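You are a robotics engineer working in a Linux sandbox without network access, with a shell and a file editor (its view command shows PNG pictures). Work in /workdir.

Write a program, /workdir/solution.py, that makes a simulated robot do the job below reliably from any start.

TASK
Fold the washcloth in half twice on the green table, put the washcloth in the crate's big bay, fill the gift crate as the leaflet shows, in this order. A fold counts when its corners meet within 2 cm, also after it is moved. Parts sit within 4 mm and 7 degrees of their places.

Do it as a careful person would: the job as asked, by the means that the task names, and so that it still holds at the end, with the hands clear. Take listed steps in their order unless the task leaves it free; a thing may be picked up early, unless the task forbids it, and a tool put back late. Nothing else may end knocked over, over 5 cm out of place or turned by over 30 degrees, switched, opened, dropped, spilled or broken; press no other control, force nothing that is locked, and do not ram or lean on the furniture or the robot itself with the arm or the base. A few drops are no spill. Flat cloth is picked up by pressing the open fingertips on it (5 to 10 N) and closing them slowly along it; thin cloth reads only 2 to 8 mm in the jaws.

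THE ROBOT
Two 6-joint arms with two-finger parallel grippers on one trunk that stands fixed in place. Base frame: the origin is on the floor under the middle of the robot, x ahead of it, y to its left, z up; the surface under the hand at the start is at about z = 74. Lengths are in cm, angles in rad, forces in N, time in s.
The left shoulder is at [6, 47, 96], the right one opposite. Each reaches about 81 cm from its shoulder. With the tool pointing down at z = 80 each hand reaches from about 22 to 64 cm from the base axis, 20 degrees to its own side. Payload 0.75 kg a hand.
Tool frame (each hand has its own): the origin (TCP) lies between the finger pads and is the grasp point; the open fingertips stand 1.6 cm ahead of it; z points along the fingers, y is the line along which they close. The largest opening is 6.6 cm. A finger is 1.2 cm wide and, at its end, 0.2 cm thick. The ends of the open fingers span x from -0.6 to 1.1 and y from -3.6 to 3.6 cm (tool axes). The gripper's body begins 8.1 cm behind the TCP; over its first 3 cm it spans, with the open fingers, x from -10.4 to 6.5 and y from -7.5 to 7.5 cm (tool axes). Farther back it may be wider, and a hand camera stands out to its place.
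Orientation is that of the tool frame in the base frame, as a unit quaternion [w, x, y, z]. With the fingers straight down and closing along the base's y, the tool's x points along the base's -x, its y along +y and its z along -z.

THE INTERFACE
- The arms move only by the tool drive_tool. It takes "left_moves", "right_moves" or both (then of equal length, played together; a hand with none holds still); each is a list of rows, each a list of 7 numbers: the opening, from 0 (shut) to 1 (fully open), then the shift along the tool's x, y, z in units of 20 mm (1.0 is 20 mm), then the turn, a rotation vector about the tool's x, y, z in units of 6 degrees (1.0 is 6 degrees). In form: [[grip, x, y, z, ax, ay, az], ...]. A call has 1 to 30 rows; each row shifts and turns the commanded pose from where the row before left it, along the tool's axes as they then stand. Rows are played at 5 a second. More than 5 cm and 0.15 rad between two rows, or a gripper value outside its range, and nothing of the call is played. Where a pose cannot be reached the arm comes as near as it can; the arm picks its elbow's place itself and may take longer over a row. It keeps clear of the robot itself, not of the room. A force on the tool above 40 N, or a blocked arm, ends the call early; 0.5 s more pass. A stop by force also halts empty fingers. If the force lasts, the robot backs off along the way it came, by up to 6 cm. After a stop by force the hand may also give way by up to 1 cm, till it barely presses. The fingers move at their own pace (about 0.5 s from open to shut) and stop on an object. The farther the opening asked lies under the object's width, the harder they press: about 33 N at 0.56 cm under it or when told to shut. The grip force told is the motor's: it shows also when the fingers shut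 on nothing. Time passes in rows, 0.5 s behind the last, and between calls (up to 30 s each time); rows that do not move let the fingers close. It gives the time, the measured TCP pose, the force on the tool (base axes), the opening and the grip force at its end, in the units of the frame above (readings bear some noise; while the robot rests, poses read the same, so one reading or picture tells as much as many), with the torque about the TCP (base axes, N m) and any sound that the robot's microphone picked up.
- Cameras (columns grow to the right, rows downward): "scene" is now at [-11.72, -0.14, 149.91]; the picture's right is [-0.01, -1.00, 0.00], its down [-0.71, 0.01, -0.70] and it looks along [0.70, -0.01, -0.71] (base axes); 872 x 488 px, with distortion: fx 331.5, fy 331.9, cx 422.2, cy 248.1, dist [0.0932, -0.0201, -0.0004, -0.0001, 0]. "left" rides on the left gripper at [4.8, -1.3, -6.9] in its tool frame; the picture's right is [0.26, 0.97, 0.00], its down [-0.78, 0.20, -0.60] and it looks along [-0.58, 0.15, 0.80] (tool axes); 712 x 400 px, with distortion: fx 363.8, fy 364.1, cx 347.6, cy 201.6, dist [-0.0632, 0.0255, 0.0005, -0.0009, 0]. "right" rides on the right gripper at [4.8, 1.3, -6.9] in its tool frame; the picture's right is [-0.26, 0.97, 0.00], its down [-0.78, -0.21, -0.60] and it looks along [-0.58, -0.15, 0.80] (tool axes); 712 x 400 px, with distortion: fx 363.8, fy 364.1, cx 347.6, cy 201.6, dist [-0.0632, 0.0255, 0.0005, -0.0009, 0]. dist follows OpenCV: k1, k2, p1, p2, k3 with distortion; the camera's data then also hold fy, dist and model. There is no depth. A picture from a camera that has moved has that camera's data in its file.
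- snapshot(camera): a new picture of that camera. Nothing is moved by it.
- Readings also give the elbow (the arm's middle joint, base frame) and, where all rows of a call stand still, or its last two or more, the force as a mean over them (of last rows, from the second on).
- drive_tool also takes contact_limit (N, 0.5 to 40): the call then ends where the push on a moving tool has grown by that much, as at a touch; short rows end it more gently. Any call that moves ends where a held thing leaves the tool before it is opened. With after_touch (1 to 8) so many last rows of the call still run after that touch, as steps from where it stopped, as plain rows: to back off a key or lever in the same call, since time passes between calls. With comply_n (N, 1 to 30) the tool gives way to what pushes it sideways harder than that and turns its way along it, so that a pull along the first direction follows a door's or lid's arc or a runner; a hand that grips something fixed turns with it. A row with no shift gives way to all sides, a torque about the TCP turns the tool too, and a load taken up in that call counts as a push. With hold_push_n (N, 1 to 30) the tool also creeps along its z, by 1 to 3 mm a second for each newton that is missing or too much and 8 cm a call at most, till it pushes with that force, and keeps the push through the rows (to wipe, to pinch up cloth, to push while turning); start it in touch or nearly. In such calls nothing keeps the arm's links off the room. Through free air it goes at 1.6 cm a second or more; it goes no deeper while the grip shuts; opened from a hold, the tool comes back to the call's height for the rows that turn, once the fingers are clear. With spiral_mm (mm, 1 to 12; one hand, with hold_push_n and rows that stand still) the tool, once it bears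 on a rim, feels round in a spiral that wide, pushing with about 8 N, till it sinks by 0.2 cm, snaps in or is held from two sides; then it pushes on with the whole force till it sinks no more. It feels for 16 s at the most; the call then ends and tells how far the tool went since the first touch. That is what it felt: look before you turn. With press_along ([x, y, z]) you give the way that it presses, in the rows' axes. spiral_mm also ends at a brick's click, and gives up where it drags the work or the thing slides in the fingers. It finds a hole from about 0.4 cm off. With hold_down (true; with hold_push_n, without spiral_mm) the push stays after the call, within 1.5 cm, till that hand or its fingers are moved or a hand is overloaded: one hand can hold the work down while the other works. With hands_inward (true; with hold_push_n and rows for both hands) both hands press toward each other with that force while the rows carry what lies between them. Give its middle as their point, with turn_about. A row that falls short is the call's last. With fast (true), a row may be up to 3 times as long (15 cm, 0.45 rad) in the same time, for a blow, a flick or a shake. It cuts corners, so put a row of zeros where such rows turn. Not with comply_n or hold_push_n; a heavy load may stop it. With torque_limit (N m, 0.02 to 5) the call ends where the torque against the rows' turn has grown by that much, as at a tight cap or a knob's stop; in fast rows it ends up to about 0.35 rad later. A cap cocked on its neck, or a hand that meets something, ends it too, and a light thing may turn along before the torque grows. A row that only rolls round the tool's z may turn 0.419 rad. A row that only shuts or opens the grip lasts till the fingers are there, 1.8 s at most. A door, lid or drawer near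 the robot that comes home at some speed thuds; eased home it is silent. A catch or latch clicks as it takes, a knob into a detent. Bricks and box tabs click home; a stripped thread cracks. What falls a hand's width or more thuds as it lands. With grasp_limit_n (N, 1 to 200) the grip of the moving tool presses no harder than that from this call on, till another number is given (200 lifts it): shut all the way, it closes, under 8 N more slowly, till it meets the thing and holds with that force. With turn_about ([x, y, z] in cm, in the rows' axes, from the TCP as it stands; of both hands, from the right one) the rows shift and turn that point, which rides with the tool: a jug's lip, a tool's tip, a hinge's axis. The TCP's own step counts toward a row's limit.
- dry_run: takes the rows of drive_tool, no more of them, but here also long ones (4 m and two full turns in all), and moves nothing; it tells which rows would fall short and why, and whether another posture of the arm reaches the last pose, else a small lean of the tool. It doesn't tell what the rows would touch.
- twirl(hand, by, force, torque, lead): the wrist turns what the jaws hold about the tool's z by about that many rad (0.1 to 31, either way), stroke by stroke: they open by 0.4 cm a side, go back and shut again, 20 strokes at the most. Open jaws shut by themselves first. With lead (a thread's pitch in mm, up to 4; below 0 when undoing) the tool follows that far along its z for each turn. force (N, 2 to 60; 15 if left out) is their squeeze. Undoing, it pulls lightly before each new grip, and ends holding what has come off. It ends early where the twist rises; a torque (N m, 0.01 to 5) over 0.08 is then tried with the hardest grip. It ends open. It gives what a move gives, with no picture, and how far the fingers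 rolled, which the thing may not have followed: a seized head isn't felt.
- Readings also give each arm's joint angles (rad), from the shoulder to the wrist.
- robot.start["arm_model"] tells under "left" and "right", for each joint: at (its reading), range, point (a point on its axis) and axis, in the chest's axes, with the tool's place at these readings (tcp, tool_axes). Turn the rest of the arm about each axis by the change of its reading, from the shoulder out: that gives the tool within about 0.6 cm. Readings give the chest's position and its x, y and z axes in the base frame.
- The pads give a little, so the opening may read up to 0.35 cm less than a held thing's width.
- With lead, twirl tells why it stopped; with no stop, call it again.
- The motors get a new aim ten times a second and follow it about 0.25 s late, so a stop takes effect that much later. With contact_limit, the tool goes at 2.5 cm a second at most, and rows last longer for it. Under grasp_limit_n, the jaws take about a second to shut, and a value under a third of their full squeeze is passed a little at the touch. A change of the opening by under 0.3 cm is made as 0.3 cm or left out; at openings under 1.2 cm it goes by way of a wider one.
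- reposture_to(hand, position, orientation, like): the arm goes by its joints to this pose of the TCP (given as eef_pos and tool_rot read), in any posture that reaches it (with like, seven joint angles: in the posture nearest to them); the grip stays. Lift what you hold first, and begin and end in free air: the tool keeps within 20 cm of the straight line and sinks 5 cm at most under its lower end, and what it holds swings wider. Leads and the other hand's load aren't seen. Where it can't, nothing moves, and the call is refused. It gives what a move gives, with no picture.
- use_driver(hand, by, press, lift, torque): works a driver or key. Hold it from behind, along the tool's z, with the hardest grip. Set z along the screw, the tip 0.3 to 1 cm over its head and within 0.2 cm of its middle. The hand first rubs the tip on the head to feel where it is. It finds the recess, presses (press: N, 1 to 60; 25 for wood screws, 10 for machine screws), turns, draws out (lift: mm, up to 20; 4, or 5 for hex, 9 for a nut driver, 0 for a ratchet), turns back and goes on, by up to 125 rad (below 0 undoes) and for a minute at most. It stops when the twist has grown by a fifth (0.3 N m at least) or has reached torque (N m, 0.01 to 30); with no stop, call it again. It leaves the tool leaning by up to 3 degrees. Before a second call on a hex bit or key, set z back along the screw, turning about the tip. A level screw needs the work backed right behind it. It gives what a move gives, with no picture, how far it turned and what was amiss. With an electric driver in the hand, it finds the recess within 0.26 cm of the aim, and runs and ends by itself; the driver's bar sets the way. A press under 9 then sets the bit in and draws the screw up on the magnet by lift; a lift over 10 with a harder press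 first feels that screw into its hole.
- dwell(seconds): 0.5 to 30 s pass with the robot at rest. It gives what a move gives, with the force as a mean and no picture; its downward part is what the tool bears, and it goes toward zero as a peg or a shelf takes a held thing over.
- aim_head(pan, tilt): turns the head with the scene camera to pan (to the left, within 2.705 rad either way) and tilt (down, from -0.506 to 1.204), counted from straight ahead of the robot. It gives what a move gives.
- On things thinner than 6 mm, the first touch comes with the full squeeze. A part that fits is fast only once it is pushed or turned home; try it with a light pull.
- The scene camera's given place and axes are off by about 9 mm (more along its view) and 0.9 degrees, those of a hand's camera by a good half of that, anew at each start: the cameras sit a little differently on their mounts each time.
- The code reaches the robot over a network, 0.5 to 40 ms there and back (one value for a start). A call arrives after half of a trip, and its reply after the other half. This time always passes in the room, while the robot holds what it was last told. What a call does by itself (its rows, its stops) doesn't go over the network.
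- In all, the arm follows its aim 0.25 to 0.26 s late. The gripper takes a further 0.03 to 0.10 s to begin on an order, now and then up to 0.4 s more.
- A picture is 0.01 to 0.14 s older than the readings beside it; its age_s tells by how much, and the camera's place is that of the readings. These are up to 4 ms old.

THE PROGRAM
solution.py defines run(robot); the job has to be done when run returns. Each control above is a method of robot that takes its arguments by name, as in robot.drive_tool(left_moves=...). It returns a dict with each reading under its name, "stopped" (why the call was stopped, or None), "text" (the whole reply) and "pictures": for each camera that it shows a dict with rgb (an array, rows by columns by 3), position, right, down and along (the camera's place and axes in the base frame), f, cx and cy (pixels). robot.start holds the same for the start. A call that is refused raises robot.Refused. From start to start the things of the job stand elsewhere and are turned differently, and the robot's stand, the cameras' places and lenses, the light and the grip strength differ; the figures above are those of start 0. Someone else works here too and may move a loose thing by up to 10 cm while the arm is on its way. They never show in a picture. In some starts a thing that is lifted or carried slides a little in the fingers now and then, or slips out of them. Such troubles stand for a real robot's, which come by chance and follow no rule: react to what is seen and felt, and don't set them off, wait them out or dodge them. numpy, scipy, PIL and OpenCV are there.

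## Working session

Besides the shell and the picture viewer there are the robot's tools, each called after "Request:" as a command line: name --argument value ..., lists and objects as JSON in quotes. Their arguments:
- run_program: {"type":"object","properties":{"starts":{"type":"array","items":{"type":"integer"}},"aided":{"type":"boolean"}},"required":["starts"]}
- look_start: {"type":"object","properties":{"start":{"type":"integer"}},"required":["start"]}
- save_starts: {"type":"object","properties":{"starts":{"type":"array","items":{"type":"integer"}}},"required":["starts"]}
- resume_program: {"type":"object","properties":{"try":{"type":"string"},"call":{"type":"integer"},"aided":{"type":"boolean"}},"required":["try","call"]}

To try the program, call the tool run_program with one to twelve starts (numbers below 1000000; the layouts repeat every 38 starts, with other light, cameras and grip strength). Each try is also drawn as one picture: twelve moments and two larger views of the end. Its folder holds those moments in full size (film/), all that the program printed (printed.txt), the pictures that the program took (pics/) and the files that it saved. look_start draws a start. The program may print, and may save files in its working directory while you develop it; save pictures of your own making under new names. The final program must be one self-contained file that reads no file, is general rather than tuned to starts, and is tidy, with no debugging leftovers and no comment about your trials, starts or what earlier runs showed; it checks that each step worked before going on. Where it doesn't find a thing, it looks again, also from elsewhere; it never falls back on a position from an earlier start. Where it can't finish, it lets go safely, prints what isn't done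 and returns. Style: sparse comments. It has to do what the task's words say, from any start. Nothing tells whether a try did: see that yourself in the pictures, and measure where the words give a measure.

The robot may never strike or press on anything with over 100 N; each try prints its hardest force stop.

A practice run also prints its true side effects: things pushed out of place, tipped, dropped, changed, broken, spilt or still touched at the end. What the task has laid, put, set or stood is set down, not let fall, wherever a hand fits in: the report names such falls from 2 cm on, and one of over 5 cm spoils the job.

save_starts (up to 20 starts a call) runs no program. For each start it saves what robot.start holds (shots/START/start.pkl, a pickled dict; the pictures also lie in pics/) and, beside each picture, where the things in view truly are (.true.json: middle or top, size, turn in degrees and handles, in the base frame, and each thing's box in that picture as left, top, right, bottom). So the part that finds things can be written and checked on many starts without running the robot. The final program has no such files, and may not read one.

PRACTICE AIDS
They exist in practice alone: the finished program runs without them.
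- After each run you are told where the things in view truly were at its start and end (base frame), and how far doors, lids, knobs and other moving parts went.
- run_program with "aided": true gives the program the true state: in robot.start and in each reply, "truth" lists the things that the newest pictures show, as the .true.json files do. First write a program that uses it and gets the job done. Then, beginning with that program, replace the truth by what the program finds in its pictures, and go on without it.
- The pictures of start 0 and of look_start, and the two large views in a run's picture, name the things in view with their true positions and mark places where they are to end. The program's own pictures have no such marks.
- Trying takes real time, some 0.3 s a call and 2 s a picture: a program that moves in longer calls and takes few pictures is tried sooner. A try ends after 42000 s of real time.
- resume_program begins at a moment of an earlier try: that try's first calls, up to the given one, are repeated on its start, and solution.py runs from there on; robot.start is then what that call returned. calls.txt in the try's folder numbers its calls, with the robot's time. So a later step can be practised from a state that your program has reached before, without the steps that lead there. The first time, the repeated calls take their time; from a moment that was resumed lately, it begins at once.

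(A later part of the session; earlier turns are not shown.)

```bash
cd /workdir; cat src/c_robot.py
```

```text
from src.b_vision import *


# Arms

LOW = vec(-3.054, -1.815, 0.035, -3.054, -1.833, -3.054)
HIGH = vec(3.054, 1.222, 3.107, 3.054, 2.199, 3.054)
EASY_LOW = vec(-1.7, -1.3, 0.5, -2.6, 0.3, -2.93)
EASY_HIGH = vec(1.7, 1.15, 2.8, 2.6, 2.12, 2.93)
UPPER, FORE, HAND = vec(5.955, 0, 30), 30.0, 19.97
OPEN = 6.6
FINGER_LINES = (((0.877, 0.244, 1.45), (1.62, 1.802, -2.2)), ((0.3, -0.016, 1.516), (-0.3, -0.013, 1.494)),
                ((-0.139, -0.005, 1.45), (-1.956, 0.496, -3.6)))
FINGER_HULLS = (
    [(0.85, -0.02, 1.55), (0.85, 0.25, 1.55), (-0.2, -0.02, 1.55), (-0.2, 0.25, 1.55), (1.7, 1.95, -2.5),
     (1.9, 0.45, -3.6), (1.9, 2.3, -3.6), (-2.6, 0.6, -5.4), (-2.6, 2.3, -5.4)],
    [(x, y, z) for y in (0.45, 2.55) for x, z in ((1.9, -3.6), (2.6, -4.35), (2.9, -5.2), (2.7, -6.2), (-2.6, -6.2))])


def prism(outline, half, step=1.2):
    """Points round an outline in x and z, drawn out to either side in y."""
    corners = np.array(outline, float)
    rim = np.vstack([np.linspace(a, b, int(np.linalg.norm(b - a) / step) + 1, endpoint=False)
                     for a, b in zip(corners, np.roll(corners, -1, 0))])
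    return np.array([(x, y, z) for x, z in rim for y in np.linspace(-half, half, int(2 * half / step) + 2)])


FINGER = np.array([(x, y, z) for z in np.linspace(1.6, -8, 17)
                   for x in np.linspace(np.interp(-z, (-1.6, 3.6, 5), (-0.4, -2.4, -2.8)),
                                        np.interp(-z, (-1.6, 2.4, 3.6), (0.9, 1.9, 2.9)), 4)
                   for y in (np.interp(-z, (0, 3.6), (0, 0.4)), np.interp(-z, (-1.6, 3.6), (0.27, 2.5)))])
PALM = (prism([(-2.7, -8.1), (2.8, -8.1), (2.8, -10.7), (-2.7, -10.7)], 7.5),
        prism([(2.8, -8.3), (4.3, -7.6), (5.3, -6.8), (6.6, -8.2), (5.5, -9.4), (2.8, -9.2)], 2.2),
        prism([(-3.2, -11), (-6.2, -11.4), (-10.4, -9.7), (-11.4, -12), (-7.3, -14), (-3.2, -14)], 2.3))


class Trouble(Exception):
    pass


def shoulder(name):
    return vec(6, 47 * SIDE[name], 96)


def links(name, q):
    s = -SIDE[name]
    T = pose(shoulder(name), rexp(Z * s * q[0]))
    out = [T]
    for p, turn in ((0 * Z, Y * q[1]), (UPPER, Y * q[2]), (FORE * Z, Z * s * q[3]), (0 * Z, Y * q[4]),
                    (HAND * Z, Z * s * q[5])):
        T = T @ pose(p, rexp(turn))
        out.append(T)
    return out


def forward(name, q):
    return links(name, q)[-1]


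def inverse(name, T):
    s = -SIDE[name]
    w = T[:3, 3] - HAND * T[:3, 2] - shoulder(name)
    upper, bend = np.linalg.norm(UPPER), np.arctan2(UPPER[0], UPPER[2])
    c = (w @ w - upper ** 2 - FORE ** 2) / (2 * upper * FORE)
    elbow = np.arccos(np.clip(c, -1, 1))
    lean = np.arctan2(np.hypot(w[0], w[1]), w[2]) - np.arctan2(FORE * np.sin(elbow), upper + FORE * np.cos(elbow))
    pan = np.arctan2(w[1], w[0])
    W = (rexp(Z * pan) @ rexp(Y * (lean + elbow))).T @ T[:3, :3]
    return vec(s * pan, lean - bend, elbow + bend, s * np.arctan2(W[1, 2], W[0, 2]),
               np.arccos(np.clip(W[2, 2], -1, 1)), s * np.arctan2(W[2, 1], -W[2, 0]))


def slopes(f, n, h=1e-4):
    """Twist of the pose f(x), in its own frame, for each part of x near 0."""
    back = inv(f(np.zeros(n)))
    return np.array([untwist(back @ f(h * e)) for e in np.eye(n)]).T / h


class Arm:
    """An arm whose poses are true ones: the readings' errors, once estimated, are taken out."""

    def __init__(self, name):
        self.name, self.side = name, SIDE[name]
        self.error = np.zeros(18)
        along, right = unit(vec(-0.577, 0.153 * self.side, 0.802)), unit(vec(0.256 * self.side, 0.967, 0))
        down = unit(np.cross(along, right))
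        self.mount = pose((4.76, -1.26 * self.side, -7.0), np.c_[np.cross(down, along), down, along])
        self.way, self.trim = np.zeros(6), np.zeros(6)
        self.opening = OPEN
        self.travel, self.load = np.zeros(6), np.zeros((0, 3))
        self.q = self.aim = self.command = self.width = self.force = None
        self.lost = True

    def read(self, reply):
        q = np.delete(np.array(reply[self.name + "_joint angles"], float), 2)
        T = forward(self.name, q)
        J = T[:3, :3] @ slopes(lambda d: forward(self.name, q + d), 6)[:3]
        self.q = q + J.T @ np.linalg.solve(J @ J.T + 100 * np.eye(3), reply[self.name + "_eef_pos"] - T[:3, 3])
        self.width = reply[self.name + "_grip_width"]
        self.force = np.array(reply[self.name + "_wrist_force"], float)

    def base(self, error):
        return pose(shoulder(self.name)) @ twist(error[:6]) @ pose(-shoulder(self.name))

    def tool(self, q=None, error=None):
        error = self.error if error is None else error
        return self.base(error) @ forward(self.name, (self.q if q is None else q) + error[6:12] + error[12:])

    def camera(self):
        return self.tool() @ self.mount

    def target(self):
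        return self.tool(self.aim)

    def joints(self, T):
        return inverse(self.name, inv(self.base(self.error)) @ T) - self.error[6:12] - self.error[12:]

    def reaches(self, T, spare=0.0):
        q = self.joints(T)
        return bool((q > EASY_LOW + spare).all() and (q < EASY_HIGH - spare).all())

    def order(self, q):
        """The pose to command so that the joints, with their sag and friction, come to q."""
        reach = np.linalg.norm((links(self.name, q)[3][:3, 3] - shoulder(self.name))[:2])
        sag = vec(0, -0.45 * reach, -5.5, 0, -3, 0)
        friction = vec(1.6, 0.8 + 0.23 * reach, 5.3, 2.6, 3.5, 2.0)
        self.way = np.where(np.abs(q - self.aim) > 7e-4, np.sign(q - self.aim), self.way)
        self.travel += np.abs(q - self.aim)
        self.aim = q
        return forward(self.name, np.clip(q + (sag + friction * self.way) / 1000 + self.trim, LOW + 0.02, HIGH - 0.02))

    def line(self, *poses, start=None, step=3.0, turn=0.1):
        """Joint angles, a row apart, along straight lines through the poses."""
        start = self.aim if start is None else start
        path, A = [], self.tool(start)
        for B in poses:
            d = untwist(inv(A) @ B)
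            n = int(max(np.linalg.norm(d[:3]) / step, np.linalg.norm(d[3:]) / turn)) + 1
            path += [self.joints(blend(A, B, (i + 1) / n)) for i in range(n)]
            A = B
        steps = np.abs(np.diff([start, *path], axis=0))
        if steps.max() > 0.6 or np.min(path, 0)[2] < 0.25 or (np.abs(np.array(path)[:, [3, 5]]) > 3.03).any():
            raise Trouble(f"the {self.name} arm cannot follow a path")
        return path

    def swing(self, goal, start=None, step=3.0, turn=0.1):
        """Joint angles, a row apart, as the joints turn evenly to those of goal."""
        start = self.aim if start is None else start
        T = [self.tool(start + (goal - start) * t) for t in np.linspace(0, 1, 7)]
        d = np.array([untwist(inv(a) @ b) for a, b in zip(T, T[1:])])
        n = int(6 * max(np.linalg.norm(d[:, :3], axis=1).max() / step, np.linalg.norm(d[:, 3:], axis=1).max() / turn))
        return [start + (goal - start) * t for t in np.linspace(0, 1, n + 2)[1:]]

    def finger_points(self, points, width=None):
        half = Y * (self.width if width is None else width) / 2
        return [(np.array(points, float) + half) * (1, s, 1) for s in (-1, 1)]

    def hull(self, q, width=None):
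        """Points of the hand and forearm, each with a radius, in the base frame."""
        frames = [self.base(self.error) @ T for T in links(self.name, q + self.error[6:12] + self.error[12:])]
        P = apply(frames[5], np.vstack([*self.finger_points(FINGER, self.opening if width is None else width),
                                        *PALM, self.load]))
        wrist = frames[3][:3, 3]
        spine = np.vstack([np.linspace(apply(frames[5], -13 * Z), wrist, 3), np.linspace(wrist, frames[2][:3, 3], 9)])
        return np.vstack([P, spine]), np.r_[np.zeros(len(P)), 3.5, 4.0, np.full(len(spine) - 2, 4.5)]

    def mask_fingers(self, view):
        for hull in FINGER_HULLS:
            for P in self.finger_points(hull):
                C = apply(inv(self.mount), P)
                C[:, 2] = np.maximum(C[:, 2], 0.3)
                view.cover((C[:, None] + np.linspace(0, 1, 9)[:, None, None, None] * (C[None] - C[:, None])).reshape(-1, 3))

    def mask_arm(self, view, camera):
        """Leaves this arm out of another camera's picture."""
        frames = [inv(camera) @ self.base(self.error) @ T for T in links(self.name, self.q + self.error[6:12])]
        for P in (*self.finger_points(FINGER), *PALM):
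            view.cover(apply(frames[5], P))
        joints = [apply(frames[5], -12 * Z), *(frames[i][:3, 3] for i in (3, 2, 1))]
        ball = 4.5 * unit(np.array(list(product((-1, 0, 1), repeat=3)), float))
        for a, b in zip(joints, joints[1:]):
            view.cover((np.linspace(a, b, 6)[:, None] + ball).reshape(-1, 3))

    def fit_mount(self, view):
        """Finds how the camera sits on the hand from the outline of the open fingers."""
        view.free[:] = True
        P, D, step = [], [], []
        for (a, b), n, sign in zip(np.array(FINGER_LINES), (30, 8, 30), (-1, 1, 1)):
            for s, p in zip((-1, 1), self.finger_points(a + np.linspace(0.03, 1, n)[:, None] * (b - a))):
                P.append(p)
                D.append(np.tile(unit(b - a) * (1, s, 1), (n, 1)))
                step.append(np.full((n, 3), 60.0 * s * sign))
        edges = np.vstack(P), np.vstack(D), np.vstack(step)
        J = slopes(lambda d: inv(self.mount @ twist(d)), 6)
        cov = J @ np.diag(vec(0.4, 0.4, 0.65, 0.006, 0.006, 0.006) ** 2) @ J.T
        nominal = inv(self.mount)
        fits = [fit_edges(view, M, edges, cov) for M in search_edges(view, nominal, edges, cov)]
        M, _, share = max(fits, key=lambda fit: fit[2])
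        if share > 0.7:
            self.mount = inv(fit_edges(view, M, edges, cov, (2, 1.5, 1), nominal)[0])
        return share > 0.7


class Body:
    """Moves both arms."""

    def __init__(self, robot):
        self.robot = robot
        self.left, self.right = self.arms = Arm("left"), Arm("right")
        for arm in self.arms:
            arm.read(robot.start)
            arm.aim, arm.command = arm.q, forward(arm.name, arm.q)

    def note(self, *words):
        pass

    def call(self, control, **arguments):
        reply = getattr(self.robot, control)(**arguments)
        for arm in self.arms:
            arm.read(reply)
        return reply

    def anchor(self, arm):
        """Rows are relative; a move by the joints tells again where the commanded pose lies."""
        arm.aim, arm.trim = arm.q, np.zeros(6)
        T = arm.order(arm.q)
        x, y, z, w = Rotation.from_matrix(T[:3, :3]).as_quat().tolist()
        try:
            self.call("reposture_to", hand=arm.name, position=T[:3, 3].tolist(), orientation=[w, x, y, z])
        except self.robot.Refused:
            return
        arm.command, arm.lost = T, False

    def play(self, paths, openings=None, **options):
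        """Plays joint paths of one or both arms together. Gives why it stopped early, or None."""
        count = max(map(len, paths.values()))
        for first in range(0, count, 30):
            moves = {}
            for arm, path in paths.items():
                rows = moves[arm.name + "_moves"] = []
                for i in range(first, min(first + 30, count)):
                    if openings and arm in openings:
                        arm.opening = openings[arm][min(i, len(openings[arm]) - 1)]
                    T = arm.order(path[min(i, len(path) - 1)])
                    d = untwist(inv(arm.command) @ T)
                    d /= max(1, np.linalg.norm(d[:3]) / 4.9, np.linalg.norm(d[3:]) / 0.148)
                    arm.command = arm.command @ twist(d)
                    rows.append(np.r_[np.clip(arm.opening / OPEN, 0, 1), d[:3] / 2, d[3:] / np.radians(6)].tolist())
            stopped = self.call("drive_tool", **moves, **options)["stopped"]
            for arm in paths:
                if stopped or np.abs(arm.q - arm.aim).max() > 0.15:
                    arm.aim, arm.command, arm.lost = arm.q, forward(arm.name, arm.q), True
                    stopped = stopped or "fell short"
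            if stopped:
                return stopped
        return None

    def go(self, arm, *poses, step=3.0, turn=0.1):
        return self.play({arm: arm.line(*poses, step=step, turn=turn)})

    def settle(self, goals, within=0.1, tries=4):
        """In free air, trims the commands until the tools rest at their goals."""
        for _ in range(tries):
            paths = {}
            for arm, T in goals.items():
                miss = untwist(inv(arm.tool()) @ T)
                if np.linalg.norm(miss[:3]) + 8 * np.linalg.norm(miss[3:]) > within:
                    arm.trim = np.clip(arm.trim + np.clip(arm.aim - arm.q, -0.02, 0.02), -0.04, 0.04)
                    arm.aim = arm.q
                    paths[arm] = arm.line(T)
            if not paths or self.play(paths):
                return

    def grip(self, arm, opening, rows=2, **options):
        return self.play({arm: [arm.aim] * rows}, {arm: [opening]}, **options)
```

```bash
cd /workdir; cat src/d_world.py
```

```text
from src.c_robot import *


# Where things are

def boxes_at(T, boxes):
    """Boxes that were moved and turned by quarters."""
    corners = [apply(T, np.reshape(box[:6], (3, 2)).T.astype(float)) for box in boxes]
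    return [(*np.c_[P.min(0), P.max(0)].ravel(), box[6]) for P, box in zip(corners, boxes)]


CRATE = [(-10.2, 10.2, -17.1, 17.1, 0, 0.6, "wood"), (-9.6, 9.6, -3.7, -3.1, 0.6, 5.2, "wood"),
         (-10.2, -9.6, -17.1, 17.1, 0, 5.2, "wood"), (9.6, 10.2, -17.1, 17.1, 0, 5.2, "wood"),
         (-9.6, 9.6, -17.1, -16.5, 0, 5.2, "wood"), (-9.6, 9.6, 16.5, 17.1, 0, 5.2, "wood")]
RACK = [(-10.4, 10.4, -5.6, 5.6, 0, 1.4, "rack")]
PLATES = {
    "long": [(-9.5, 9.5, -0.15, 0.15, 0, 2.1, "purple")]
    + [(a, b, -0.15, 0.15, 2.1, 4.2, "purple") for a, b in ((-9.5, -3.45), (-3.05, 3.05), (3.45, 9.5))],
    "short": [(-6.3, 6.3, -0.15, 0.15, 2.2, 4.2, "purple")]
    + [(a, b, -0.15, 0.15, 0, 2.2, "purple") for a, b in ((-6.3, -0.18), (0.18, 6.3))],
    "card": [(-2.5, 2.5, -0.1, 0.1, 0, 5.6, "card")]}
SLOTS = (("long", pose((0, 4.5, 0.4))), ("short", pose((-3.2, 0, 0.4))), ("short", pose((-3.2, -4.5, 0.4))),
         ("card", pose((7.25, -2.2, 0.4))))


def rack_shape(slots):
    return Shape(RACK + [box for kind, T in slots for box in boxes_at(T, PLATES[kind])])


JARS = {paint: Shape(tubes=[(2.5, 0, 7.1, paint), (1.25, 7.1, 9.8, paint)]) for paint in ("orange", "blue")}
JARS |= {paint: Shape(tubes=[(2.6, 0, top, paint)])
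         for paint, top in (("pink", 7.4), ("green", 7.4), ("white", 6.4), ("black", 6.4))}
LEAFLET = Shape([(0, 1, -21, 21, 0, 28.2, "card")], step=5)
PLAY = np.radians((0.06, 0.1, 0.1, 0.3, 0.3, 0.3))
PARTS = {"scene": slice(0, 6), "crate": slice(6, 9), "rack": slice(9, 12), "left": slice(12, 30),
         "right": slice(30, 48), "held": slice(48, 54)}


def on_plane(view, camera, uv, z):
    d = view.rays(uv) @ camera[:3, :3].T
    return camera[:3, 3] + d * ((z - camera[2, 3]) / np.minimum(d[..., 2:], -0.05))


def blobs(mask, least=30):
    """Outlines of a mask's patches, the largest first."""
    found = cv2.findContours(mask.astype(np.uint8), cv2.RETR_EXTERNAL, cv2.CHAIN_APPROX_NONE)[0]
    return [c[:, 0].astype(float) for c in sorted(found, key=cv2.contourArea, reverse=True) if cv2.contourArea(c) > least]


def rectangle(P):
    """Middle, length, width and the long side's angle of the smallest rectangle round points."""
    middle, (a, b), angle = cv2.minAreaRect(P[:, :2].astype(np.float32))
    return vec(*middle), max(a, b), min(a, b), np.radians(angle + 90 * (b > a))


def locate_jar(view, camera, paint, spots):
    """The spot on which a jar's colour best fills its outline without spilling over, and the score."""
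    tubes = JARS[paint].tubes
    spots = spots[view.shows(camera, spots + Z * (tubes[-1][2] - 0.3), paint) > 0.5]
    if not len(spots):
        return None, 0.0
    ahead = unit((spots - camera[:3, 3]) * (1, 1, 0))
    frames = np.stack([ahead, np.cross(Z, ahead), np.broadcast_to(Z, ahead.shape)], 1)
    turn = np.linspace(0, 2 * np.pi, 8, endpoint=False)
    inside = [(0.75 * r * np.cos(a), 0.75 * r * np.sin(a), z) for r, _, top, _ in tubes for a in turn
              for z in (top - 0.1, top - 1.2)]
    r, _, top, _ = tubes[-1]
    outside = [((r + 0.9) * np.cos(a), (r + 0.9) * np.sin(a), top + 0.2) for a in np.linspace(-1, 1, 5)]
    outside += [(0, s * (tubes[0][0] + 0.8), tubes[0][2] - d) for s in (-1, 1) for d in (0, 1, 2)]
    foot = [(0, s * 1.6, z) for s in (-1, 0, 1) for z in (0.8, 2, 3.2)]
    def share(P, *paints):
        return view.shows(camera, spots[:, None] + np.array(P) @ frames, *paints).mean(1)

    score = share(inside, paint) - share(outside, paint) - 0.5 * share(foot, "table") + 0.2 * share(outside, "table")
    return spots[score.argmax()], score.max()


def table_spots(x0, x1, y0, y1, step):
    return np.stack(np.meshgrid(np.arange(x0, x1, step), np.arange(y0, y1, step), [TABLE]), -1).reshape(-1, 3)


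class World:
    """A Kalman filter over the crate, the rack, a held thing and the errors of the scene camera and both arms."""

    def __init__(self, body):
        self.body = body
        arm = np.r_[0.4, 0.4, 0.4, np.radians((0.45, 0.45, 0.45, 0.8, 1, 1, 1.5, 1.5, 2.5)), PLAY]
        self.x = np.zeros(54)
        self.cov = np.diag(np.r_[0.6, 0.6, 1.0, [0.01] * 3, np.zeros(6), arm, arm, np.zeros(6)] ** 2)
        for arm in body.arms:
            arm.error = self.x[PARTS[arm.name]]
        self.shapes = {"crate": Shape(CRATE), "rack": rack_shape(SLOTS)}
        self.found, self.jars, self.leaflet = set(), {}, None
        self.front = self.right_end = self.holder = self.grip = None
        self.tones = {}

    def look(self, arm=None):
        name = arm.name if arm else "scene"
        view = View(self.body.robot.snapshot(camera=name)["pictures"][name])
        view.arm = arm
        for other in self.body.arms:
            if other is arm:
                arm.mask_fingers(view)
            else:
                other.mask_arm(view, self.camera(view))
        tone, share = view.table_tone()
        if share > self.tones.get(name, (0, -1))[1]:
            self.tones[name] = tone, share
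        view.sort_colours(self.tones[name][0])
        return view

    def hold(self, arm, shape, grip, doubt):
        """From now on a shape rides with a hand, at about the pose grip in its frame."""
        self.drop()
        self.holder, self.grip, self.shapes["held"] = arm, grip, shape
        self.reset("held", 0, doubt)
        arm.load = apply(grip, shape.P[::1 + len(shape.P) // 120])

    def drop(self):
        if self.holder:
            self.holder.load = np.zeros((0, 3))
        self.holder = None

    def in_hand(self, x=None):
        return self.grip @ twist((self.x if x is None else x)[PARTS["held"]])

    def solids(self, *without):
        """Everything known to stand on the table, as shapes and their poses."""
        things = {name: (self.shapes[name], self.place(name)) for name in self.found}
        things |= {paint: (JARS[paint], pose(p)) for paint, p in self.jars.items()}
        if self.leaflet is not None:
            things["leaflet"] = LEAFLET, self.leaflet
        return [thing for name, thing in things.items() if name not in without]

    def clearance(self, P, radius=0.0, without=(), floor=True):
        """How near points come to things; up to 3 cm is told."""
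        radius = np.broadcast_to(radius, len(P))
        least = min(3.0, (P[:, 2] - radius).min() - TABLE) if floor else 3.0
        for shape, T in self.solids(*without):
            Q = apply(inv(T), P)
            near = np.linalg.norm(Q - shape.middle, axis=1) - radius < shape.radius + least
            if near.any():
                least = min(least, (shape.distance(Q[near]) - radius[near]).min())
        return least

    def place(self, name, x=None):
        x = self.x if x is None else x
        if name == "held":
            return self.holder.tool(error=x[PARTS[self.holder.name]]) @ self.in_hand(x)
        x, y, yaw = x[PARTS[name]]
        return pose((x, y, TABLE), rexp(Z * yaw))

    def camera(self, view, x=None):
        x = self.x if x is None else x
        if view.arm:
            return view.arm.tool(error=x[PARTS[view.arm.name]]) @ view.arm.mount
        return view.told @ twist(x[PARTS["scene"]])

    def reset(self, name, value, doubt):
        part = PARTS[name]
        self.x[part] = value
        self.cov[part], self.cov[:, part] = 0, 0
        self.cov[part, part] = np.diag(vec(*doubt) ** 2)

    def age(self):
        """The play in a joint is forgotten as the joint moves."""
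        for arm in self.body.arms:
            i = np.arange(len(self.x))[PARTS[arm.name]][12:]
            keep = np.exp(-arm.travel / 0.12 - arm.travel.max() / 1.0)
            self.x[i] *= keep
            self.cov[i] *= keep[:, None]
            self.cov[:, i] *= keep
            self.cov[i, i] += (1 - keep ** 2) * PLAY ** 2
            arm.travel = np.zeros(6)

    def relation(self, view, name):
        """A thing's pose in the camera as a function of the state, its slopes, and the doubt about it."""
        def seen(x):
            return inv(self.camera(view, x)) @ self.place(name, x)

        H = slopes(lambda d: seen(self.x + d), len(self.x))
        J = slopes(lambda d: twist(d) @ seen(self.x), 6)
        noise = J @ np.diag(vec(0.03, 0.03, 0.06, 0.001, 0.001, 0.001) ** 2) @ J.T
        return seen, H, H @ self.cov @ H.T + noise

    def around(self, name):
        """All that may hide a thing or show behind it."""
        held = [(self.shapes["held"], self.place("held"))] if self.holder and name != "held" else []
        return self.solids(name) + held

    def match(self, view, name):
        self.age()
        seen, _, cov = self.relation(view, name)
        reach = 14 if name == "held" and view.arm is self.holder else 8
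        return match_shape(view, self.shapes[name], self.place(name), seen(self.x), cov, self.around(name), reach)

    def observe(self, view, name, least=0.5):
        """Takes in what a picture shows of the crate, the rack or the held thing. Tells whether it was found."""
        M, info, share = self.match(view, name)
        self.body.note("observe", name, view.arm and view.arm.name, share, untwist(inv(self.relation(view, name)[0](self.x)) @ M))
        if share < least:
            return False
        start = self.x.copy()
        for _ in range(3):
            seen, H, cov = self.relation(view, name)
            gain = self.cov @ H.T @ np.linalg.inv(cov)
            self.x[:] = start + gain @ (untwist(inv(seen(self.x)) @ M) + H @ (self.x - start))
        self.cov -= gain @ (cov - np.linalg.inv(info + np.linalg.inv(cov))) @ gain.T
        self.cov = (self.cov + self.cov.T) / 2
        return True

    def find(self, view, name):
        """Finds the crate or the rack anywhere in a picture."""
        paints, height, size, turn = {"crate": (("wood",), 3.0, (35, 24), np.pi / 2),
                                      "rack": (("wood", "purple"), 1.5, (22, 14), 0)}[name]
        mask = cv2.morphologyEx(view.mask(*paints).astype(np.uint8), cv2.MORPH_CLOSE, np.ones((3, 3)))
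        mask = cv2.morphologyEx(mask, cv2.MORPH_OPEN, np.ones((5, 5)))
        before, tries = (self.x.copy(), self.cov.copy()), []
        for outline in blobs(mask, 300)[:4]:
            middle, length, width, yaw = rectangle(on_plane(view, self.camera(view), outline, TABLE + height))
            for half in (0, np.pi) if np.abs(vec(length, width) / size - 1).max() < 0.35 else ():
                value = (*middle, (yaw + turn + half + np.pi) % (2 * np.pi) - np.pi)
                self.reset(name, value, (1.5, 1.5, 0.08))
                tries.append((self.match(view, name)[2], value))
        if tries:
            self.reset(name, max(tries)[1], (1.5, 1.5, 0.08))
            if self.observe(view, name):
                self.found.add(name)
                return True
        self.x[:], self.cov = before
        return False

    def find_table(self, view):
        """The green table's near edge and its right end."""
        spots = table_spots(15, 100, -95, 45, 0.5).reshape(280, 170, 3)
        green = view.shows(self.camera(view), spots, "table", "cloth") > 0.5
        self.front = spots[0, np.argmax(green[130:230].mean(0) > 0.5), 0]
        self.right_end = spots[np.argmax(green[:, 30:].mean(1) > 0.4), 0, 1]

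    def find_leaflet(self, view):
        """The leaflet is a tent whose white front rises from the table."""
        camera, best = self.camera(view), 0.6
        across = np.linspace(-20, 20, 9)
        probes = (([(0.25, y, 0.7) for y in across], "white", 0.2), ([(-0.9, y, 0) for y in across], "table", 0.25),
                  ([(0.36 * z, y, z) for y in across for z in (4, 10, 20)], "white", 0.35),
                  ([(0.36 * z, y, z) for y in (-21.8, 21.8) for z in (2, 5)], "table", 0.2))
        spots = table_spots(45, 95, -35, 40, 0.7)
        spots = spots[view.shows(camera, spots + 2 * Z + 0.7 * X, "table") < 0.5]
        for yaw in range(-30, 31, 2) if len(spots) else ():
            score = sum(weight * view.shows(camera, spots[:, None] + np.array(P) @ rz(yaw).T, paint).mean(1)
                        for P, paint, weight in probes)
            if score.max() > best:
                best, self.leaflet = score.max(), pose(spots[score.argmax()], rz(yaw) @ ry(20))

    def find_jar(self, view, paint, near=None, within=12.0):
        """Looks for a jar on the green table, or round a place, and takes note of where it stands."""
        camera = self.camera(view)
        spots = table_spots(self.front, 100, self.right_end, 30, 0.5) if near is None else \
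            table_spots(near[0] - within, near[0] + within, near[1] - within, near[1] + within, 0.4)
        for shape, T in self.solids(*JARS):
            spots = spots[shape.distance(apply(inv(T), spots + 0.3 * Z)) > 1.5]
        if self.leaflet is not None:
            Q = apply(inv(self.leaflet), spots)
            spots = spots[(Q[:, 0] < 0) | (np.abs(Q[:, 1]) > 22)]
        spot, score = locate_jar(view, camera, paint, spots)
        self.body.note("jar", paint, spot, score)
        if score < 0.6:
            return False
        T, cov = pose(spot), np.diag(vec(0.5, 0.5, 0.1, 1e-3, 1e-3, 1e-3) ** 2)
        M, _, share = match_shape(view, JARS[paint], T, inv(camera) @ T, cov, self.solids(paint))
        self.body.note("fit", (camera @ M)[:3, 3], share)
        self.jars[paint] = vec(*(camera @ M)[:2, 3], TABLE) if share > 0.4 else spot
        return True
```

```bash
cd /workdir; cat src/e_setup.py src/g_plates.py
```

```text
from src.d_world import *


# Getting ready

PLATFORM = Shape([(-30, 18.3, -60, 60, 0, 83.1, "black")], step=50)


def facing(yaw, lean=0.0):
    """Fingers down, camera looking toward yaw; a lean swings the fingertips that way."""
    return rz(yaw) @ ry(-lean) @ DOWN


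def tip_pose(p, R):
    return pose(p - 1.6 * R[:, 2], R)


def bearing(arm, p):
    d = vec(*p[:2]) - shoulder(arm.name)[:2]
    return np.degrees(np.arctan2(d[1], d[0]))


def vantage(arm, target, R, distance, spot=(0, -0.3)):
    """The tool's pose from which the hand's camera shows a target at a spot of its picture."""
    return pose(target - distance * R @ arm.mount[:3, :3] @ unit(vec(*spot, 1)) - R @ arm.mount[:3, 3], R)


class Setup:
    def __init__(self, robot):
        self.body = Body(robot)
        self.world = World(self.body)
        self.left, self.right = self.arms = self.body.arms

    def room(self, arm, q, width=None, without=(), floor=True):
        P, radius = arm.hull(q, width)
        return min(self.world.clearance(P, radius, without, floor), (PLATFORM.distance(P) - radius).min())

    def fits(self, arm, poses, width=None, without=(), least=0.3):
        """Tells whether an arm reaches all the poses and touches nothing there but the table."""
        return all(arm.reaches(T, 0.02) for T in poses) and all(
            self.room(arm, arm.joints(T), width, without, False) > least for T in poses)

    def apart(self, q_left, q_right):
        (P, r), (Q, s) = self.left.hull(q_left), self.right.hull(q_right)
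        thin = cKDTree(P[r == 0]).query(Q)[0] - s
        thick = np.linalg.norm(P[r > 0][:, None] - Q, axis=2) - r[r > 0][:, None] - s
        return min(thin.min(), thick.min())

    def raised(self, arm, T, height):
        """Joint angles for a pose higher up, and nearer or more upright where it has to be."""
        back = unit((shoulder(arm.name) - T[:3, 3]) * (1, 1, 0))
        up = shifted(T, Z * max(0, height - T[2, 3]))
        upright = pose(up[:3, 3], rexp(np.cross(T[:3, 2], -Z)) @ T[:3, :3])
        poses = (shifted(blend(up, upright, t), back * d) for d in range(0, 20, 2) for t in (0, 0.3, 0.6, 1))
        return arm.joints(next((U for U in poses if arm.reaches(U)), T))

    def route(self, arm, goal, without=()):
        """The lowest of a few ways to a goal that keeps clear of things."""
        here, end = arm.target(), arm.joints(goal)
        ends = [(T[:3, 3], self.room(arm, q, None, without)) for T, q in ((here, arm.aim), (goal, end))]
        ways = []
        for height in (0, 84, 89, 94, 100, 107):
            stops = [arm.aim] + [self.raised(arm, T, height) for T in (here, goal) if T[2, 3] < height - 1] + [end]
            spare = min(self.room(arm, q, None, without) - min(
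                [2.0] + [room - 0.2 + 0.15 * np.linalg.norm(arm.tool(q)[:3, 3] - p) for p, room in ends])
                for a, b in zip(stops, stops[1:]) for q in arm.swing(b, a, step=2.0))
            ways.append((spare, [q for a, b in zip(stops, stops[1:]) for q in arm.swing(b, a, step=4.0, turn=0.135)]))
            if spare >= 0:
                break
        spare, path = max(ways, key=lambda way: way[0])
        if spare < -1.0:
            raise Trouble(f"the {arm.name} arm has no free way")
        return path

    def travel(self, goals, without=()):
        for arm in goals:
            if arm.lost:
                self.body.anchor(arm)
        paths = {arm: self.route(arm, goal, without) for arm, goal in goals.items()}
        stopped = self.body.play(paths)
        if stopped:
            raise Trouble(f"an arm was stopped on its way ({stopped})")

    def sweep(self, keys, step=1.5, **options):
        """Moves hands in step with each other along straight lines through their poses."""
        paths = {arm: [] for arm in keys}
        chains = {arm: [arm.target(), *poses] for arm, poses in keys.items()}
        for legs in zip(*(zip(chain, chain[1:]) for chain in chains.values())):
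            moves = np.array([untwist(inv(A) @ B) for A, B in legs])
            n = int(max(np.linalg.norm(moves[:, :3], axis=1).max() / step,
                        np.linalg.norm(moves[:, 3:], axis=1).max() / 0.12)) + 1
            for arm, (A, B) in zip(keys, legs):
                paths[arm] += [arm.joints(blend(A, B, (i + 1) / n)) for i in range(n)]
        return self.body.play(paths, **options)

    def park(self, *arms):
        self.travel({arm: pose((36, 45 * arm.side, 101), DOWN) for arm in arms or self.arms})

    def inspect(self, name, views):
        """Lets hands look at the crate or the rack: views gives each a target and a heading."""
        goals = {}
        for arm, (target, yaw) in views.items():
            poses = (vantage(arm, target, facing(yaw, lean), 30) for lean in range(0, 40, 5))
            goals[arm] = next((T for T in poses if arm.reaches(T)), None)
        goals = {arm: T for arm, T in goals.items() if T is not None}
        if goals:
            self.travel(goals)
        return [self.world.observe(self.world.look(arm), name[arm]) for arm in goals]

    def prepare(self):
        body, world = self.body, self.world
        self.park()
        body.call("aim_head", pan=-0.1, tilt=0.85)
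        for arm in self.arms:
            for yaw in (25, -25, None):
                if arm.fit_mount(world.look(arm)):
                    break
                if yaw is None:
                    raise Trouble(f"the {arm.name} camera does not show the fingers")
                self.travel({arm: pose((40, 35 * arm.side, 96), facing(yaw, -15))})
        view = world.look()
        for name in ("crate", "rack"):
            if not world.find(view, name):
                raise Trouble(f"the {name} was not found")
        world.find_table(view)
        world.find_leaflet(view)
        for paint in JARS:
            world.find_jar(view, paint)
        crate, rack = (apply(world.place(name), 3 * Z) for name in ("crate", "rack"))
        for yaw in (0, 80, -80):
            self.inspect({self.left: "rack", self.right: "crate"}, {self.left: (rack, -yaw), self.right: (crate, yaw)})
        self.park(self.right)
        self.inspect({self.left: "crate"}, {self.left: (crate + 10 * Y, -70)})
        self.park(self.left)
from src.f_cloth import *


# The dividers and the card

GRIPS = {kind: [pose((x, 0, z), facing(180, lean)) for x, z, lean in grips] for kind, grips in (
    ("long", ((-7.9, 3.5, -40), (0.9, 3.9, 12))), ("short", ((-5.0, 3.5, -40), (3.3, 3.9, 12))),
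    ("card", ((-2.2, 3.3, -45), (1.6, 5.4, 20))))}
SEATS = (pose((0, -10.1, 0.6), rz(180)), pose((3.25, -10.1, 0.6), rz(-90)), pose((-3.25, -10.1, 0.6), rz(-90)),
         pose((-10.35, 6.03, 1.2), rz(-90)))
SHAPES = {kind: Shape(boxes, step=0.25) for kind, boxes in PLATES.items()}
CLAMPED = (0.2, 0.05, 0.25, 0.008, 0.02, 0.008)


def clamped(grip):
    """A plate's pose in the hand once the pads have squared it."""
    R = rexp(np.cross(grip[:3, 1], Y * np.sign(grip[1, 1]))) @ grip[:3, :3]
    return pose(grip[:3, 3] * (1, 0, 1), R)


def entry(kind):
    """Poses of a plate relative to its seat: one corner goes in first and bears on that end of the slot."""
    if kind == "card":
        steps = ((-0.25, -0.4, 4.8, 12), (-0.25, -0.4, 3.25, 12), (-0.25, 0.2, 3.25, 12), (-0.25, 0.2, 2.2, 12),
                 (0.1, 0.2, 2.1, 12), (0.2, 0.2, 2.1, 0), (0, 0.08, 1.6, 0), (0, 0.03, 0.45, 0))
    else:
        tilt = 6 if kind == "long" else 9
        steps = ((-0.25, 0, 5.8, tilt), (-0.25, 0, 3.9, tilt), (0.15, 0, 3.8, tilt), (0.22, 0, 3.8, 0), (0, 0, 3.3, 0),
                 (0, 0, -0.1, 0))
    half = PLATES[kind][0][1]
    return [pose((half + x, y, z), ry(tilt)) @ pose(-half * X) for x, y, z, tilt in steps]


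class Fitting(Folding):
    def sight(self, arm, name):
        """Looks at the crate or the rack with a hand's camera. If it has been moved, finds it anew and says no."""
        world = self.world
        if world.observe(world.look(arm), name, 0.4):
            return True
        self.park()
        if not world.find(world.look(), name):
            raise Trouble(f"the {name} was not found")
        return False

    def draw_plate(self, index):
        """The left hand takes a plate out of the rack by one end, leaving room for the right hand."""
        body, world, arm = self.body, self.world, self.left
        kind, slot = SLOTS[index]
        for _ in range(3):
            grips = [slot @ pose(R=rz(yaw)) @ GRIPS[kind][0] for yaw in (0, 180)]
            world.shapes["rack"] = rack_shape(SLOTS[index + 1:])
            grips = [G for least in (0.5, 0.1) for G in grips for T in [world.place("rack") @ G]
                     if self.fits(arm, [T, T @ pose(-6 * Z), shifted(T, 3 * Z)], 2.4, least=least)]
            world.shapes["rack"] = rack_shape(SLOTS[index:])
            if not grips:
                raise Trouble("the rack is out of reach")
            arm.opening = 4.5
            self.travel({arm: world.place("rack") @ grips[0] @ pose(-6 * Z)})
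            if self.sight(arm, "rack"):
                break
        else:
            raise Trouble("the rack does not stay in sight")
        T, arm.opening = world.place("rack") @ grips[0], 2.2
        body.go(arm, T @ pose(-3 * Z), T, step=1.0)
        body.settle({arm: T}, 0.15, 2)
        body.grip(arm, 0, 3)
        body.note("left grip", untwist(inv(T) @ arm.tool()), arm.width)
        world.hold(arm, SHAPES[kind], clamped(inv(arm.tool()) @ T @ inv(GRIPS[kind][0])), CLAMPED)
        world.shapes["rack"] = rack_shape(SLOTS[index + 1:])
        body.go(arm, shifted(T, 1.5 * Z), step=0.5)
        body.go(arm, shifted(T, 5 * Z), step=2.0)

    def hand_over(self, kind):
        body, world, left, right = self.body, self.world, self.left, self.right
        grip = GRIPS[kind][1]
        meeting = pose((34, 0, 80), rz(-90)) @ pose(-grip[0, 3] * X)
        right.opening = 4.5
        self.travel({left: meeting @ inv(world.in_hand()), right: meeting @ grip @ pose(-6 * Z)})
        if not any([world.observe(world.look(arm), "held", 0.4) for arm in (None, right)]):
            return False
        T, right.opening = world.place("held") @ grip, 2.2
        stopped = body.go(right, T @ pose(-3 * Z), T, step=1.0)
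        body.settle({right: T}, 0.15, 2)
        body.grip(right, 0, 3)
        body.note("right grip", stopped, untwist(inv(T) @ right.tool()), right.width)
        world.hold(right, SHAPES[kind], clamped(inv(right.tool()) @ world.place("held")), CLAMPED)
        away = left.line(left.target() @ pose(-7 * Z), step=2.0)
        body.play({left: [left.aim] * 2 + away}, {left: [2.4]})
        return True

    def insert(self, kind, seat):
        body, world, arm = self.body, self.world, self.right

        def poses():
            return [world.place("crate") @ seat @ T @ inv(world.in_hand()) for T in entry(kind)]

        self.travel({arm: shifted(poses()[0], 2 * Z), self.left: pose((36, 45, 101), DOWN)})
        body.go(arm, poses()[0], step=1.0)
        body.settle({arm: poses()[0]}, 0.2, 2)
        for view in (world.look(), world.look(arm)):
            world.observe(view, "crate", 0.4)
            world.observe(view, "held", 0.4)
        body.note("hover", self.truth())
        way = poses()
        body.go(arm, way[0], step=0.5)
        body.settle({arm: way[0]}, 0.1)
        for T in way[1:-1]:
            stopped = body.play({arm: arm.line(T, step=0.35, turn=0.03)})
            body.note("entry", stopped, untwist(inv(T) @ arm.tool()), arm.force, self.truth())
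        stopped = body.play({arm: arm.line(way[-1], step=0.4)}, contact_limit=18)
        body.note("seat", stopped, untwist(inv(way[-1]) @ arm.tool()), arm.force, self.truth())
        world.look(arm)
        world.drop()
        body.play({arm: [arm.aim] * 2 + arm.line(arm.target() @ pose(-6 * Z), step=1.5)}, {arm: [1.4]})
        world.shapes["crate"] = Shape(world.shapes["crate"].boxes + boxes_at(seat, PLATES[kind]))
```

```bash
cd /workdir; cat src/f_cloth.py; cat m19.py
```

```text
from src.e_setup import *


# The washcloth

SHEET = 29.6
SKEW = 28
STRIP = np.array([(x, y, z) for y in np.linspace(-15.4, 15.4, 22) for x in np.linspace(-2, 21, 17)
                  for z in ((0.5,) if x < 14 else (1.2, 5))])


def sharp_corner(P, corner, inward):
    """Where the two edges that leave a corner of an outline meet."""
    lines = []
    for turn in (45, -45):
        d = rz(turn)[:2, :2] @ inward
        n = vec(-d[1], d[0])
        along, off, fit = (P - corner) @ d, (P - corner) @ n, vec(0, 0)
        for within in (1.5, 0.6, 0.25):
            m = (along > 1) & (along < 6) & (np.abs(off - np.polyval(fit, along)) < np.minimum(within, 0.8 * along))
            if m.sum() < 15 or np.ptp(along[m]) < 1.5:
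                return corner
            fit = np.polyfit(along[m], off[m], 1)
        lines.append((n - fit[0] * d, fit[1]))
    return corner + np.linalg.solve([line[0] for line in lines], [line[1] for line in lines])


def squared(P):
    """The frame of the smallest rectangle round an outline, its x most nearly ahead, and the outline in it."""
    middle, _, _, yaw = rectangle(P)
    T = pose((*middle, TABLE), rexp(Z * ((yaw + np.pi / 4) % (np.pi / 2) - np.pi / 4)))
    return T, apply(inv(T), P)


def ends(Q, row, within=1.2):
    """The right and the left end of an outline along one of its rows; NaN where it does not show."""
    y = Q[np.abs(Q[:, 0] - row) < within, 1]
    return [np.median(y[m]) if m.sum() > 3 else np.nan for m in (y < y.min(initial=99) + 0.8, y > y.max(initial=-99) - 0.8)]


def edge_pose(T, row, y, height, roll, lean):
    """Fingertips at a place of the frame T, closing along its y; a roll swings them that way."""
    return T @ tip_pose(vec(row, y, height), rx(roll) @ facing(0, lean))


def edge_pinch(T, row, edge, lean, opening, bunch, heights, rolls):
    """Poses for a pinch in which one finger pins the cloth while the other pushes its edge up against it."""
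    return [edge_pose(T, row, edge - 0.55 + (opening + k * (opening - bunch)) / 2, np.interp(k, (0, 1), heights),
                      np.interp(k, (0, 1), rolls), lean) for k in np.linspace(0, 1, 11)]


def crease_pinch(T, row, edge, lean):
    return edge_pinch(T, row, edge, lean, 6.5, 1.6, (0.6, 0.8), (8, 12))


def fold_way(T, row, right, middle, lean):
    """Poses that carry the strip's right end from above its middle over to the left end."""
    stop = 2 * middle - right - 4.95
    return [edge_pose(T, row + 0.3, y, height, roll, lean)
            for y, height, roll in ((middle - 6, 9, 10), (middle, 9, 18), (stop - 3, 6, 27), (stop, 2.6, 30))]


def followed(before, after):
    """How the left end of an outline has moved."""
    after = after[after[:, 1] > after[:, 1].max() - 9]
    M, tree = pose(Y * (after[:, 1].max() - before[:, 1].max())), cKDTree(before)
    for _ in range(40):
        gap, nearest = tree.query(apply(inv(M), after))
        near = gap <= np.percentile(gap, 90)
        P, Q = before[nearest[near]], after[near]
        C = (P - P.mean(0)).T @ (Q - Q.mean(0))
        R = rexp(Z * np.arctan2(C[0, 1] - C[1, 0], C[0, 0] + C[1, 1]))
        M = pose(Q.mean(0) - R @ P.mean(0), R)
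    return M


def drape_way(arm, T, half, lean):
    """Poses that lay the hanging cloth down toward the robot; a flat descent keeps its edges from tucking in."""
    return [T @ tip_pose(vec(x, arm.side * half, height), ry(-tilt) @ facing(-90 * arm.side, lean))
            for x, height, tilt in ((18, 14.8, 15), (9.6, 11.8, 25), (0, 1.2, 30))]


class Folding(Setup):
    def outline(self, height, bare=False):
        """The cloth's outline in the scene camera's picture; with bare, only where the table shows beside it."""
        view = self.world.look()
        mask = cv2.morphologyEx(view.mask("cloth").astype(np.uint8), cv2.MORPH_OPEN, np.ones((3, 3)))
        if mask.sum() < 300:
            return np.zeros((0, 3))
        warm = view.img[..., 0] + view.img[..., 1] - 2 * view.img[..., 2]
        level = (np.median(warm[mask > 0]) + np.median(warm[view.mask("table")])) / 2
        warm = np.where(cv2.dilate(mask, np.ones((5, 5))) > 0, warm, 0)
        warm = np.where(cv2.morphologyEx(mask, cv2.MORPH_CLOSE, np.ones((7, 7))) > 0, np.maximum(warm, level + 20), warm)
        uv = (blobs(cv2.resize(warm.astype(np.float32), None, fx=3, fy=3) > level, 0)[0] - 1) / 3
        if bare:
            uv = uv[view.sample(uv, cv2.blur(view.mask("table").astype(np.float32), (7, 7))) > 0.2]
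        return on_plane(view, self.world.camera(view), uv, TABLE + height)

    def pinch(self, poses, outline, opening, bunch, push, least):
        """Presses the open fingertips on the cloth, closes them along it and lifts. Tells whether all hands hold."""
        body = self.body
        above = {arm: shifted(T[0], 3.2 * Z) for arm, T in poses.items()}
        for arm in poses:
            arm.opening = opening
        self.travel(above)
        body.settle(above, 0.2)
        now = self.outline(outline[0, 2] - TABLE, bare=True)
        if len(now) < 50 or np.median(cKDTree(outline).query(now)[0]) > 0.5:
            return False
        stopped = self.sweep({arm: T[:1] for arm, T in poses.items()}, 0.8)
        stopped = stopped or body.play({arm: [arm.aim] * 4 for arm in poses}, hold_push_n=push)
        stopped = stopped or body.play({arm: [arm.joints(U) for U in T[1:] + T[-1:]] for arm, T in poses.items()},
                                       {arm: [*np.linspace(opening, bunch, 11)[1:], 0] for arm in poses},
                                       hold_push_n=push)
        body.note("pinch", stopped, [(untwist(inv(T[-1]) @ arm.tool())[:3], arm.width) for arm, T in poses.items()])
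        if stopped or min(arm.width for arm in poses) < least:
            body.play({arm: [arm.aim] * 2 for arm in poses}, {arm: [opening] for arm in poses})
        stopped = self.sweep({arm: [shifted(T[-1], 3.5 * Z)] for arm, T in poses.items()}, 1.2) or stopped
        for arm in poses:
            body.anchor(arm)
        body.note("lifted", stopped, [arm.width for arm in poses])
        return not stopped and all(least <= arm.width < bunch + 1 for arm in poses)

    def strip_places(self):
        """Frames in which the cloth can be laid down as a strip and folded again, the roomiest first."""
        world, places = self.world, []
        crate = world.place("crate")
        finger = np.array([(x, -18.7, 0) for x in (6, 10.5)])
        for yaw in range(-20, 21, 5):
            for x in np.arange(27.5, 44, 1.5):
                for y in crate[1, 3] + np.arange(33, 41, 0.4):
                    T = pose((x, y, TABLE), rz(yaw))
                    P = apply(T, STRIP)
                    if P[:, 0].min() > world.front + 1:
                        room = min(1.2, world.clearance(P, floor=False) + 0.3,
                                   apply(inv(crate) @ T, finger)[:, 1].min() - 17.0)
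                        places.append((room - 0.015 * abs(yaw) - 0.03 * x - 0.02 * y, room, T))
        for _, room, T in sorted(places, key=lambda place: -place[0]):
            if room > -0.5 and self.second_plan(T, 6.8, -15.4, 0) is not None:
                yield T

    def second_plan(self, T, row, right, middle):
        """The pinch for the second fold, its lean, and the frame to which the strip is drawn to be within reach."""
        arm = self.right
        for least, lean in ((least, lean) for least in (0.2, -0.2) for lean in (5, 15, 25)):
            pinch = edge_pinch(T, row, right, lean, 5.4, 0.9, (0.3, 0.4), (4, 8))
            for pull in np.arange(0, 13, 1.5) if self.fits(arm, pinch[:1], 5.4, least=least) else ():
                U = T @ pose(-pull * Y)
                way = fold_way(U, row, right, middle, lean)
                if self.fits(arm, [*way, shifted(way[-1], 5 * T[:3, 1])], 1) and self.fits(
                        arm, crease_pinch(U, row, middle + 1.5, max(lean, 12))[::10], 6.5):
                    return pinch, lean, U
        return None

    def drape_plan(self, T, corners):
        """For both hands: poses that pinch the cloth on its middle line, and those that lay it down."""
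        pinches = {}
        for arm, (near, far) in ((self.left, corners[[0, 3]]), (self.right, corners[[1, 2]])):
            pinches[arm] = []
            for least, inset, lean in product((0.5, 0.1), (3.5, 4.5, 5.5), range(5, 30, 4)):
                p = vec(*(near + far) / 2 - (0.1, arm.side * inset), 0.25 + 0.88 * np.sin(np.radians(lean - 5)))
                pinch = [T @ tip_pose(p, facing(-90 * arm.side - SKEW * max(0, 1 - k / 9), lean)) for k in range(11)]
                if self.fits(arm, [pinch[0], pinch[-1]], 5, least=least) and arm.reaches(shifted(pinch[-1], 10 * Z)):
                    pinches[arm].append((pinch, SHEET / 2 - inset, lean))
        for strip in self.strip_places() if all(pinches.values()) else ():
            plan = {}
            for arm in self.arms:
                for pinch, half, lean in pinches[arm][:12]:
                    way = drape_way(arm, strip, half, lean)
                    if self.fits(arm, way, 1):
                        plan[arm] = pinch, [shifted(pinch[-1], 10 * Z), *way]
                        break
            if len(plan) == 2:
                return plan
        raise Trouble("there is no room to fold the washcloth")

    def fold_first(self, outline):
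        """Lifts the cloth by its middle line, so that the halves hang together, and lays it down.
        The fingers start askew: that shifts the halves by what the outer one loses in the second fold."""
        T, Q = squared(outline)
        Q = Q[:, :2]
        corners = np.array([sharp_corner(Q, Q[np.argmax(Q @ d)], -unit(vec(*d)))
                            for d in ((-1, 1), (-1, -1), (1, -1), (1, 1))])
        plan = self.drape_plan(T, corners)
        if self.pinch({arm: plan[arm][0] for arm in plan}, outline, 5.0, 0, 9, 0.15):
            if not self.sweep({arm: plan[arm][1][:2] for arm in plan}, 2.0):
                self.sweep({arm: plan[arm][1][2:] for arm in plan})
        self.body.play({arm: [arm.aim] * 3 + arm.line(shifted(arm.target(), 4 * Z), step=1.5) for arm in plan},
                       {arm: [1, 1.8] for arm in plan})

    def fold_second(self, outline):
        """Carries the strip's right end over until the crease lies on the strip's middle."""
        arm = self.right
        T, Q = squared(outline)
        row = Q[:, 0].max() - 6.7
        (right, _), (_, left), middle = ends(Q, row), ends(Q, row - 3, 2.5), np.mean(ends(Q, row + 4))
        plan = self.second_plan(T, row, right, middle)
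        if plan is None:
            raise Trouble("there is no room for the second fold")
        pinch, lean, drawn = plan
        if self.pinch({arm: pinch}, outline, 5.4, 0.9, 7, 0.53) and not self.sweep(
                {arm: fold_way(drawn, row, right, middle, lean)[:1]}):
            T = T @ followed(Q, apply(inv(T), self.outline(outline[0, 2] - TABLE, bare=True)))
            self.body.note("drawn", untwist(inv(drawn) @ T), row, right, middle, left)
            stopped = self.sweep({arm: fold_way(T, row, right, middle, lean)[1:]})
            for _ in range(0 if stopped else 2):
                Q = apply(inv(T), self.outline(1.2, bare=True))
                crease, end = ends(Q[Q[:, 1] < middle + 4], row + 0.5, 2)[0], ends(Q, row - 3, 2.5)[1]
                short = 2 * (middle + np.nan_to_num(end - left) - crease)
                self.body.note("crease", crease, middle, end - left, short)
                goal = shifted(arm.target(), min(short, 2.5) * T[:3, 1])
                if not short > 0.6 or not arm.reaches(goal @ pose((0, 2.2, 0))):
                    break
                self.sweep({arm: [goal]}, 0.6)
        self.release(arm, 5.0, 1)

    def release(self, arm, opening, side):
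        """Opens while the finger that lies on the cloth stays where it is, and draws back."""
        T, widths = arm.target(), np.linspace(min(arm.width, opening), opening, 5)
        path = [arm.joints(T @ pose(Y * side * (width - widths[0]) / 2)) for width in widths[1:]]
        path += arm.line(arm.tool(path[-1]) @ pose(-7 * Z), start=path[-1])
        self.body.play({arm: path}, {arm: widths[1:]})

    def stow(self, outline):
        """Takes the folded cloth by its last crease and draws it over the crate's rim into the big bay."""
        arm, crate = self.right, self.world.place("crate")
        T, Q = squared(outline)
        for lean in (5, 12, 19, 26):
            pinch = crease_pinch(T, 0, ends(Q, 0)[0], lean)
            way = [edge_pose(crate, 0.7, y, height, roll, lean) for y, height, roll in
                   ((22, 7.3, 10), (14.1, 7.3, 5), (8.5, 4.3, 5), (3.0, 2.1, 8))]
            if self.fits(arm, [pinch[0], pinch[-1], shifted(pinch[-1], 3.5 * Z)], 6.5) and self.fits(arm, way, 1.5):
                break
        else:
            raise Trouble("the folded washcloth is out of reach")
        if self.pinch({arm: pinch}, outline, 6.5, 1.6, 7, 0.7):
            self.sweep({arm: way})
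        self.release(arm, 3.5, -1)

    def pack_cloth(self):
        """Does to the cloth whatever its shape shows to be next."""
        folds = 0
        for _ in range(10):
            self.park()
            outline = self.outline((0.3, 0.8, 1.3)[folds])
            if not len(outline):
                raise Trouble("the washcloth was not found")
            T, Q = squared(outline)
            size = np.ptp(Q[:, :2], axis=0)
            self.body.note("cloth", T[:2, 3], size)
            if folds == 2 and (np.abs(apply(inv(self.world.place("crate")), T[:3, 3])[:2] - (0, 6.7)) < 4).all():
                return
            halved = size < 0.65 * SHEET
            folds = int(halved.sum())
            if (size < np.where(halved, 0.42, 0.85) * SHEET).any() or (halved[1] and not halved[0]):
                raise Trouble("the washcloth lies crumpled")
            (self.fold_first, self.fold_second, self.stow)[folds](outline)
        raise Trouble("the washcloth could not be picked up")
def traced(job):
    for name in ('fold_first','fold_second','stow'):
        def wrap(f,name=name):
            def g(*a):
                checkpoint(job,'pre_'+name); f(*a); job.park(); tc(job,name)
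            return g
        setattr(job,name,wrap(getattr(job,name)))
@guarded
def run(robot):
    job=Folding(robot); job.prepare(); checkpoint(job,'ready'); note(job.world.front,job.world.right_end,job.world.jars)
    traced(job); job.pack_cloth(); checkpoint(job,'cloth')
```

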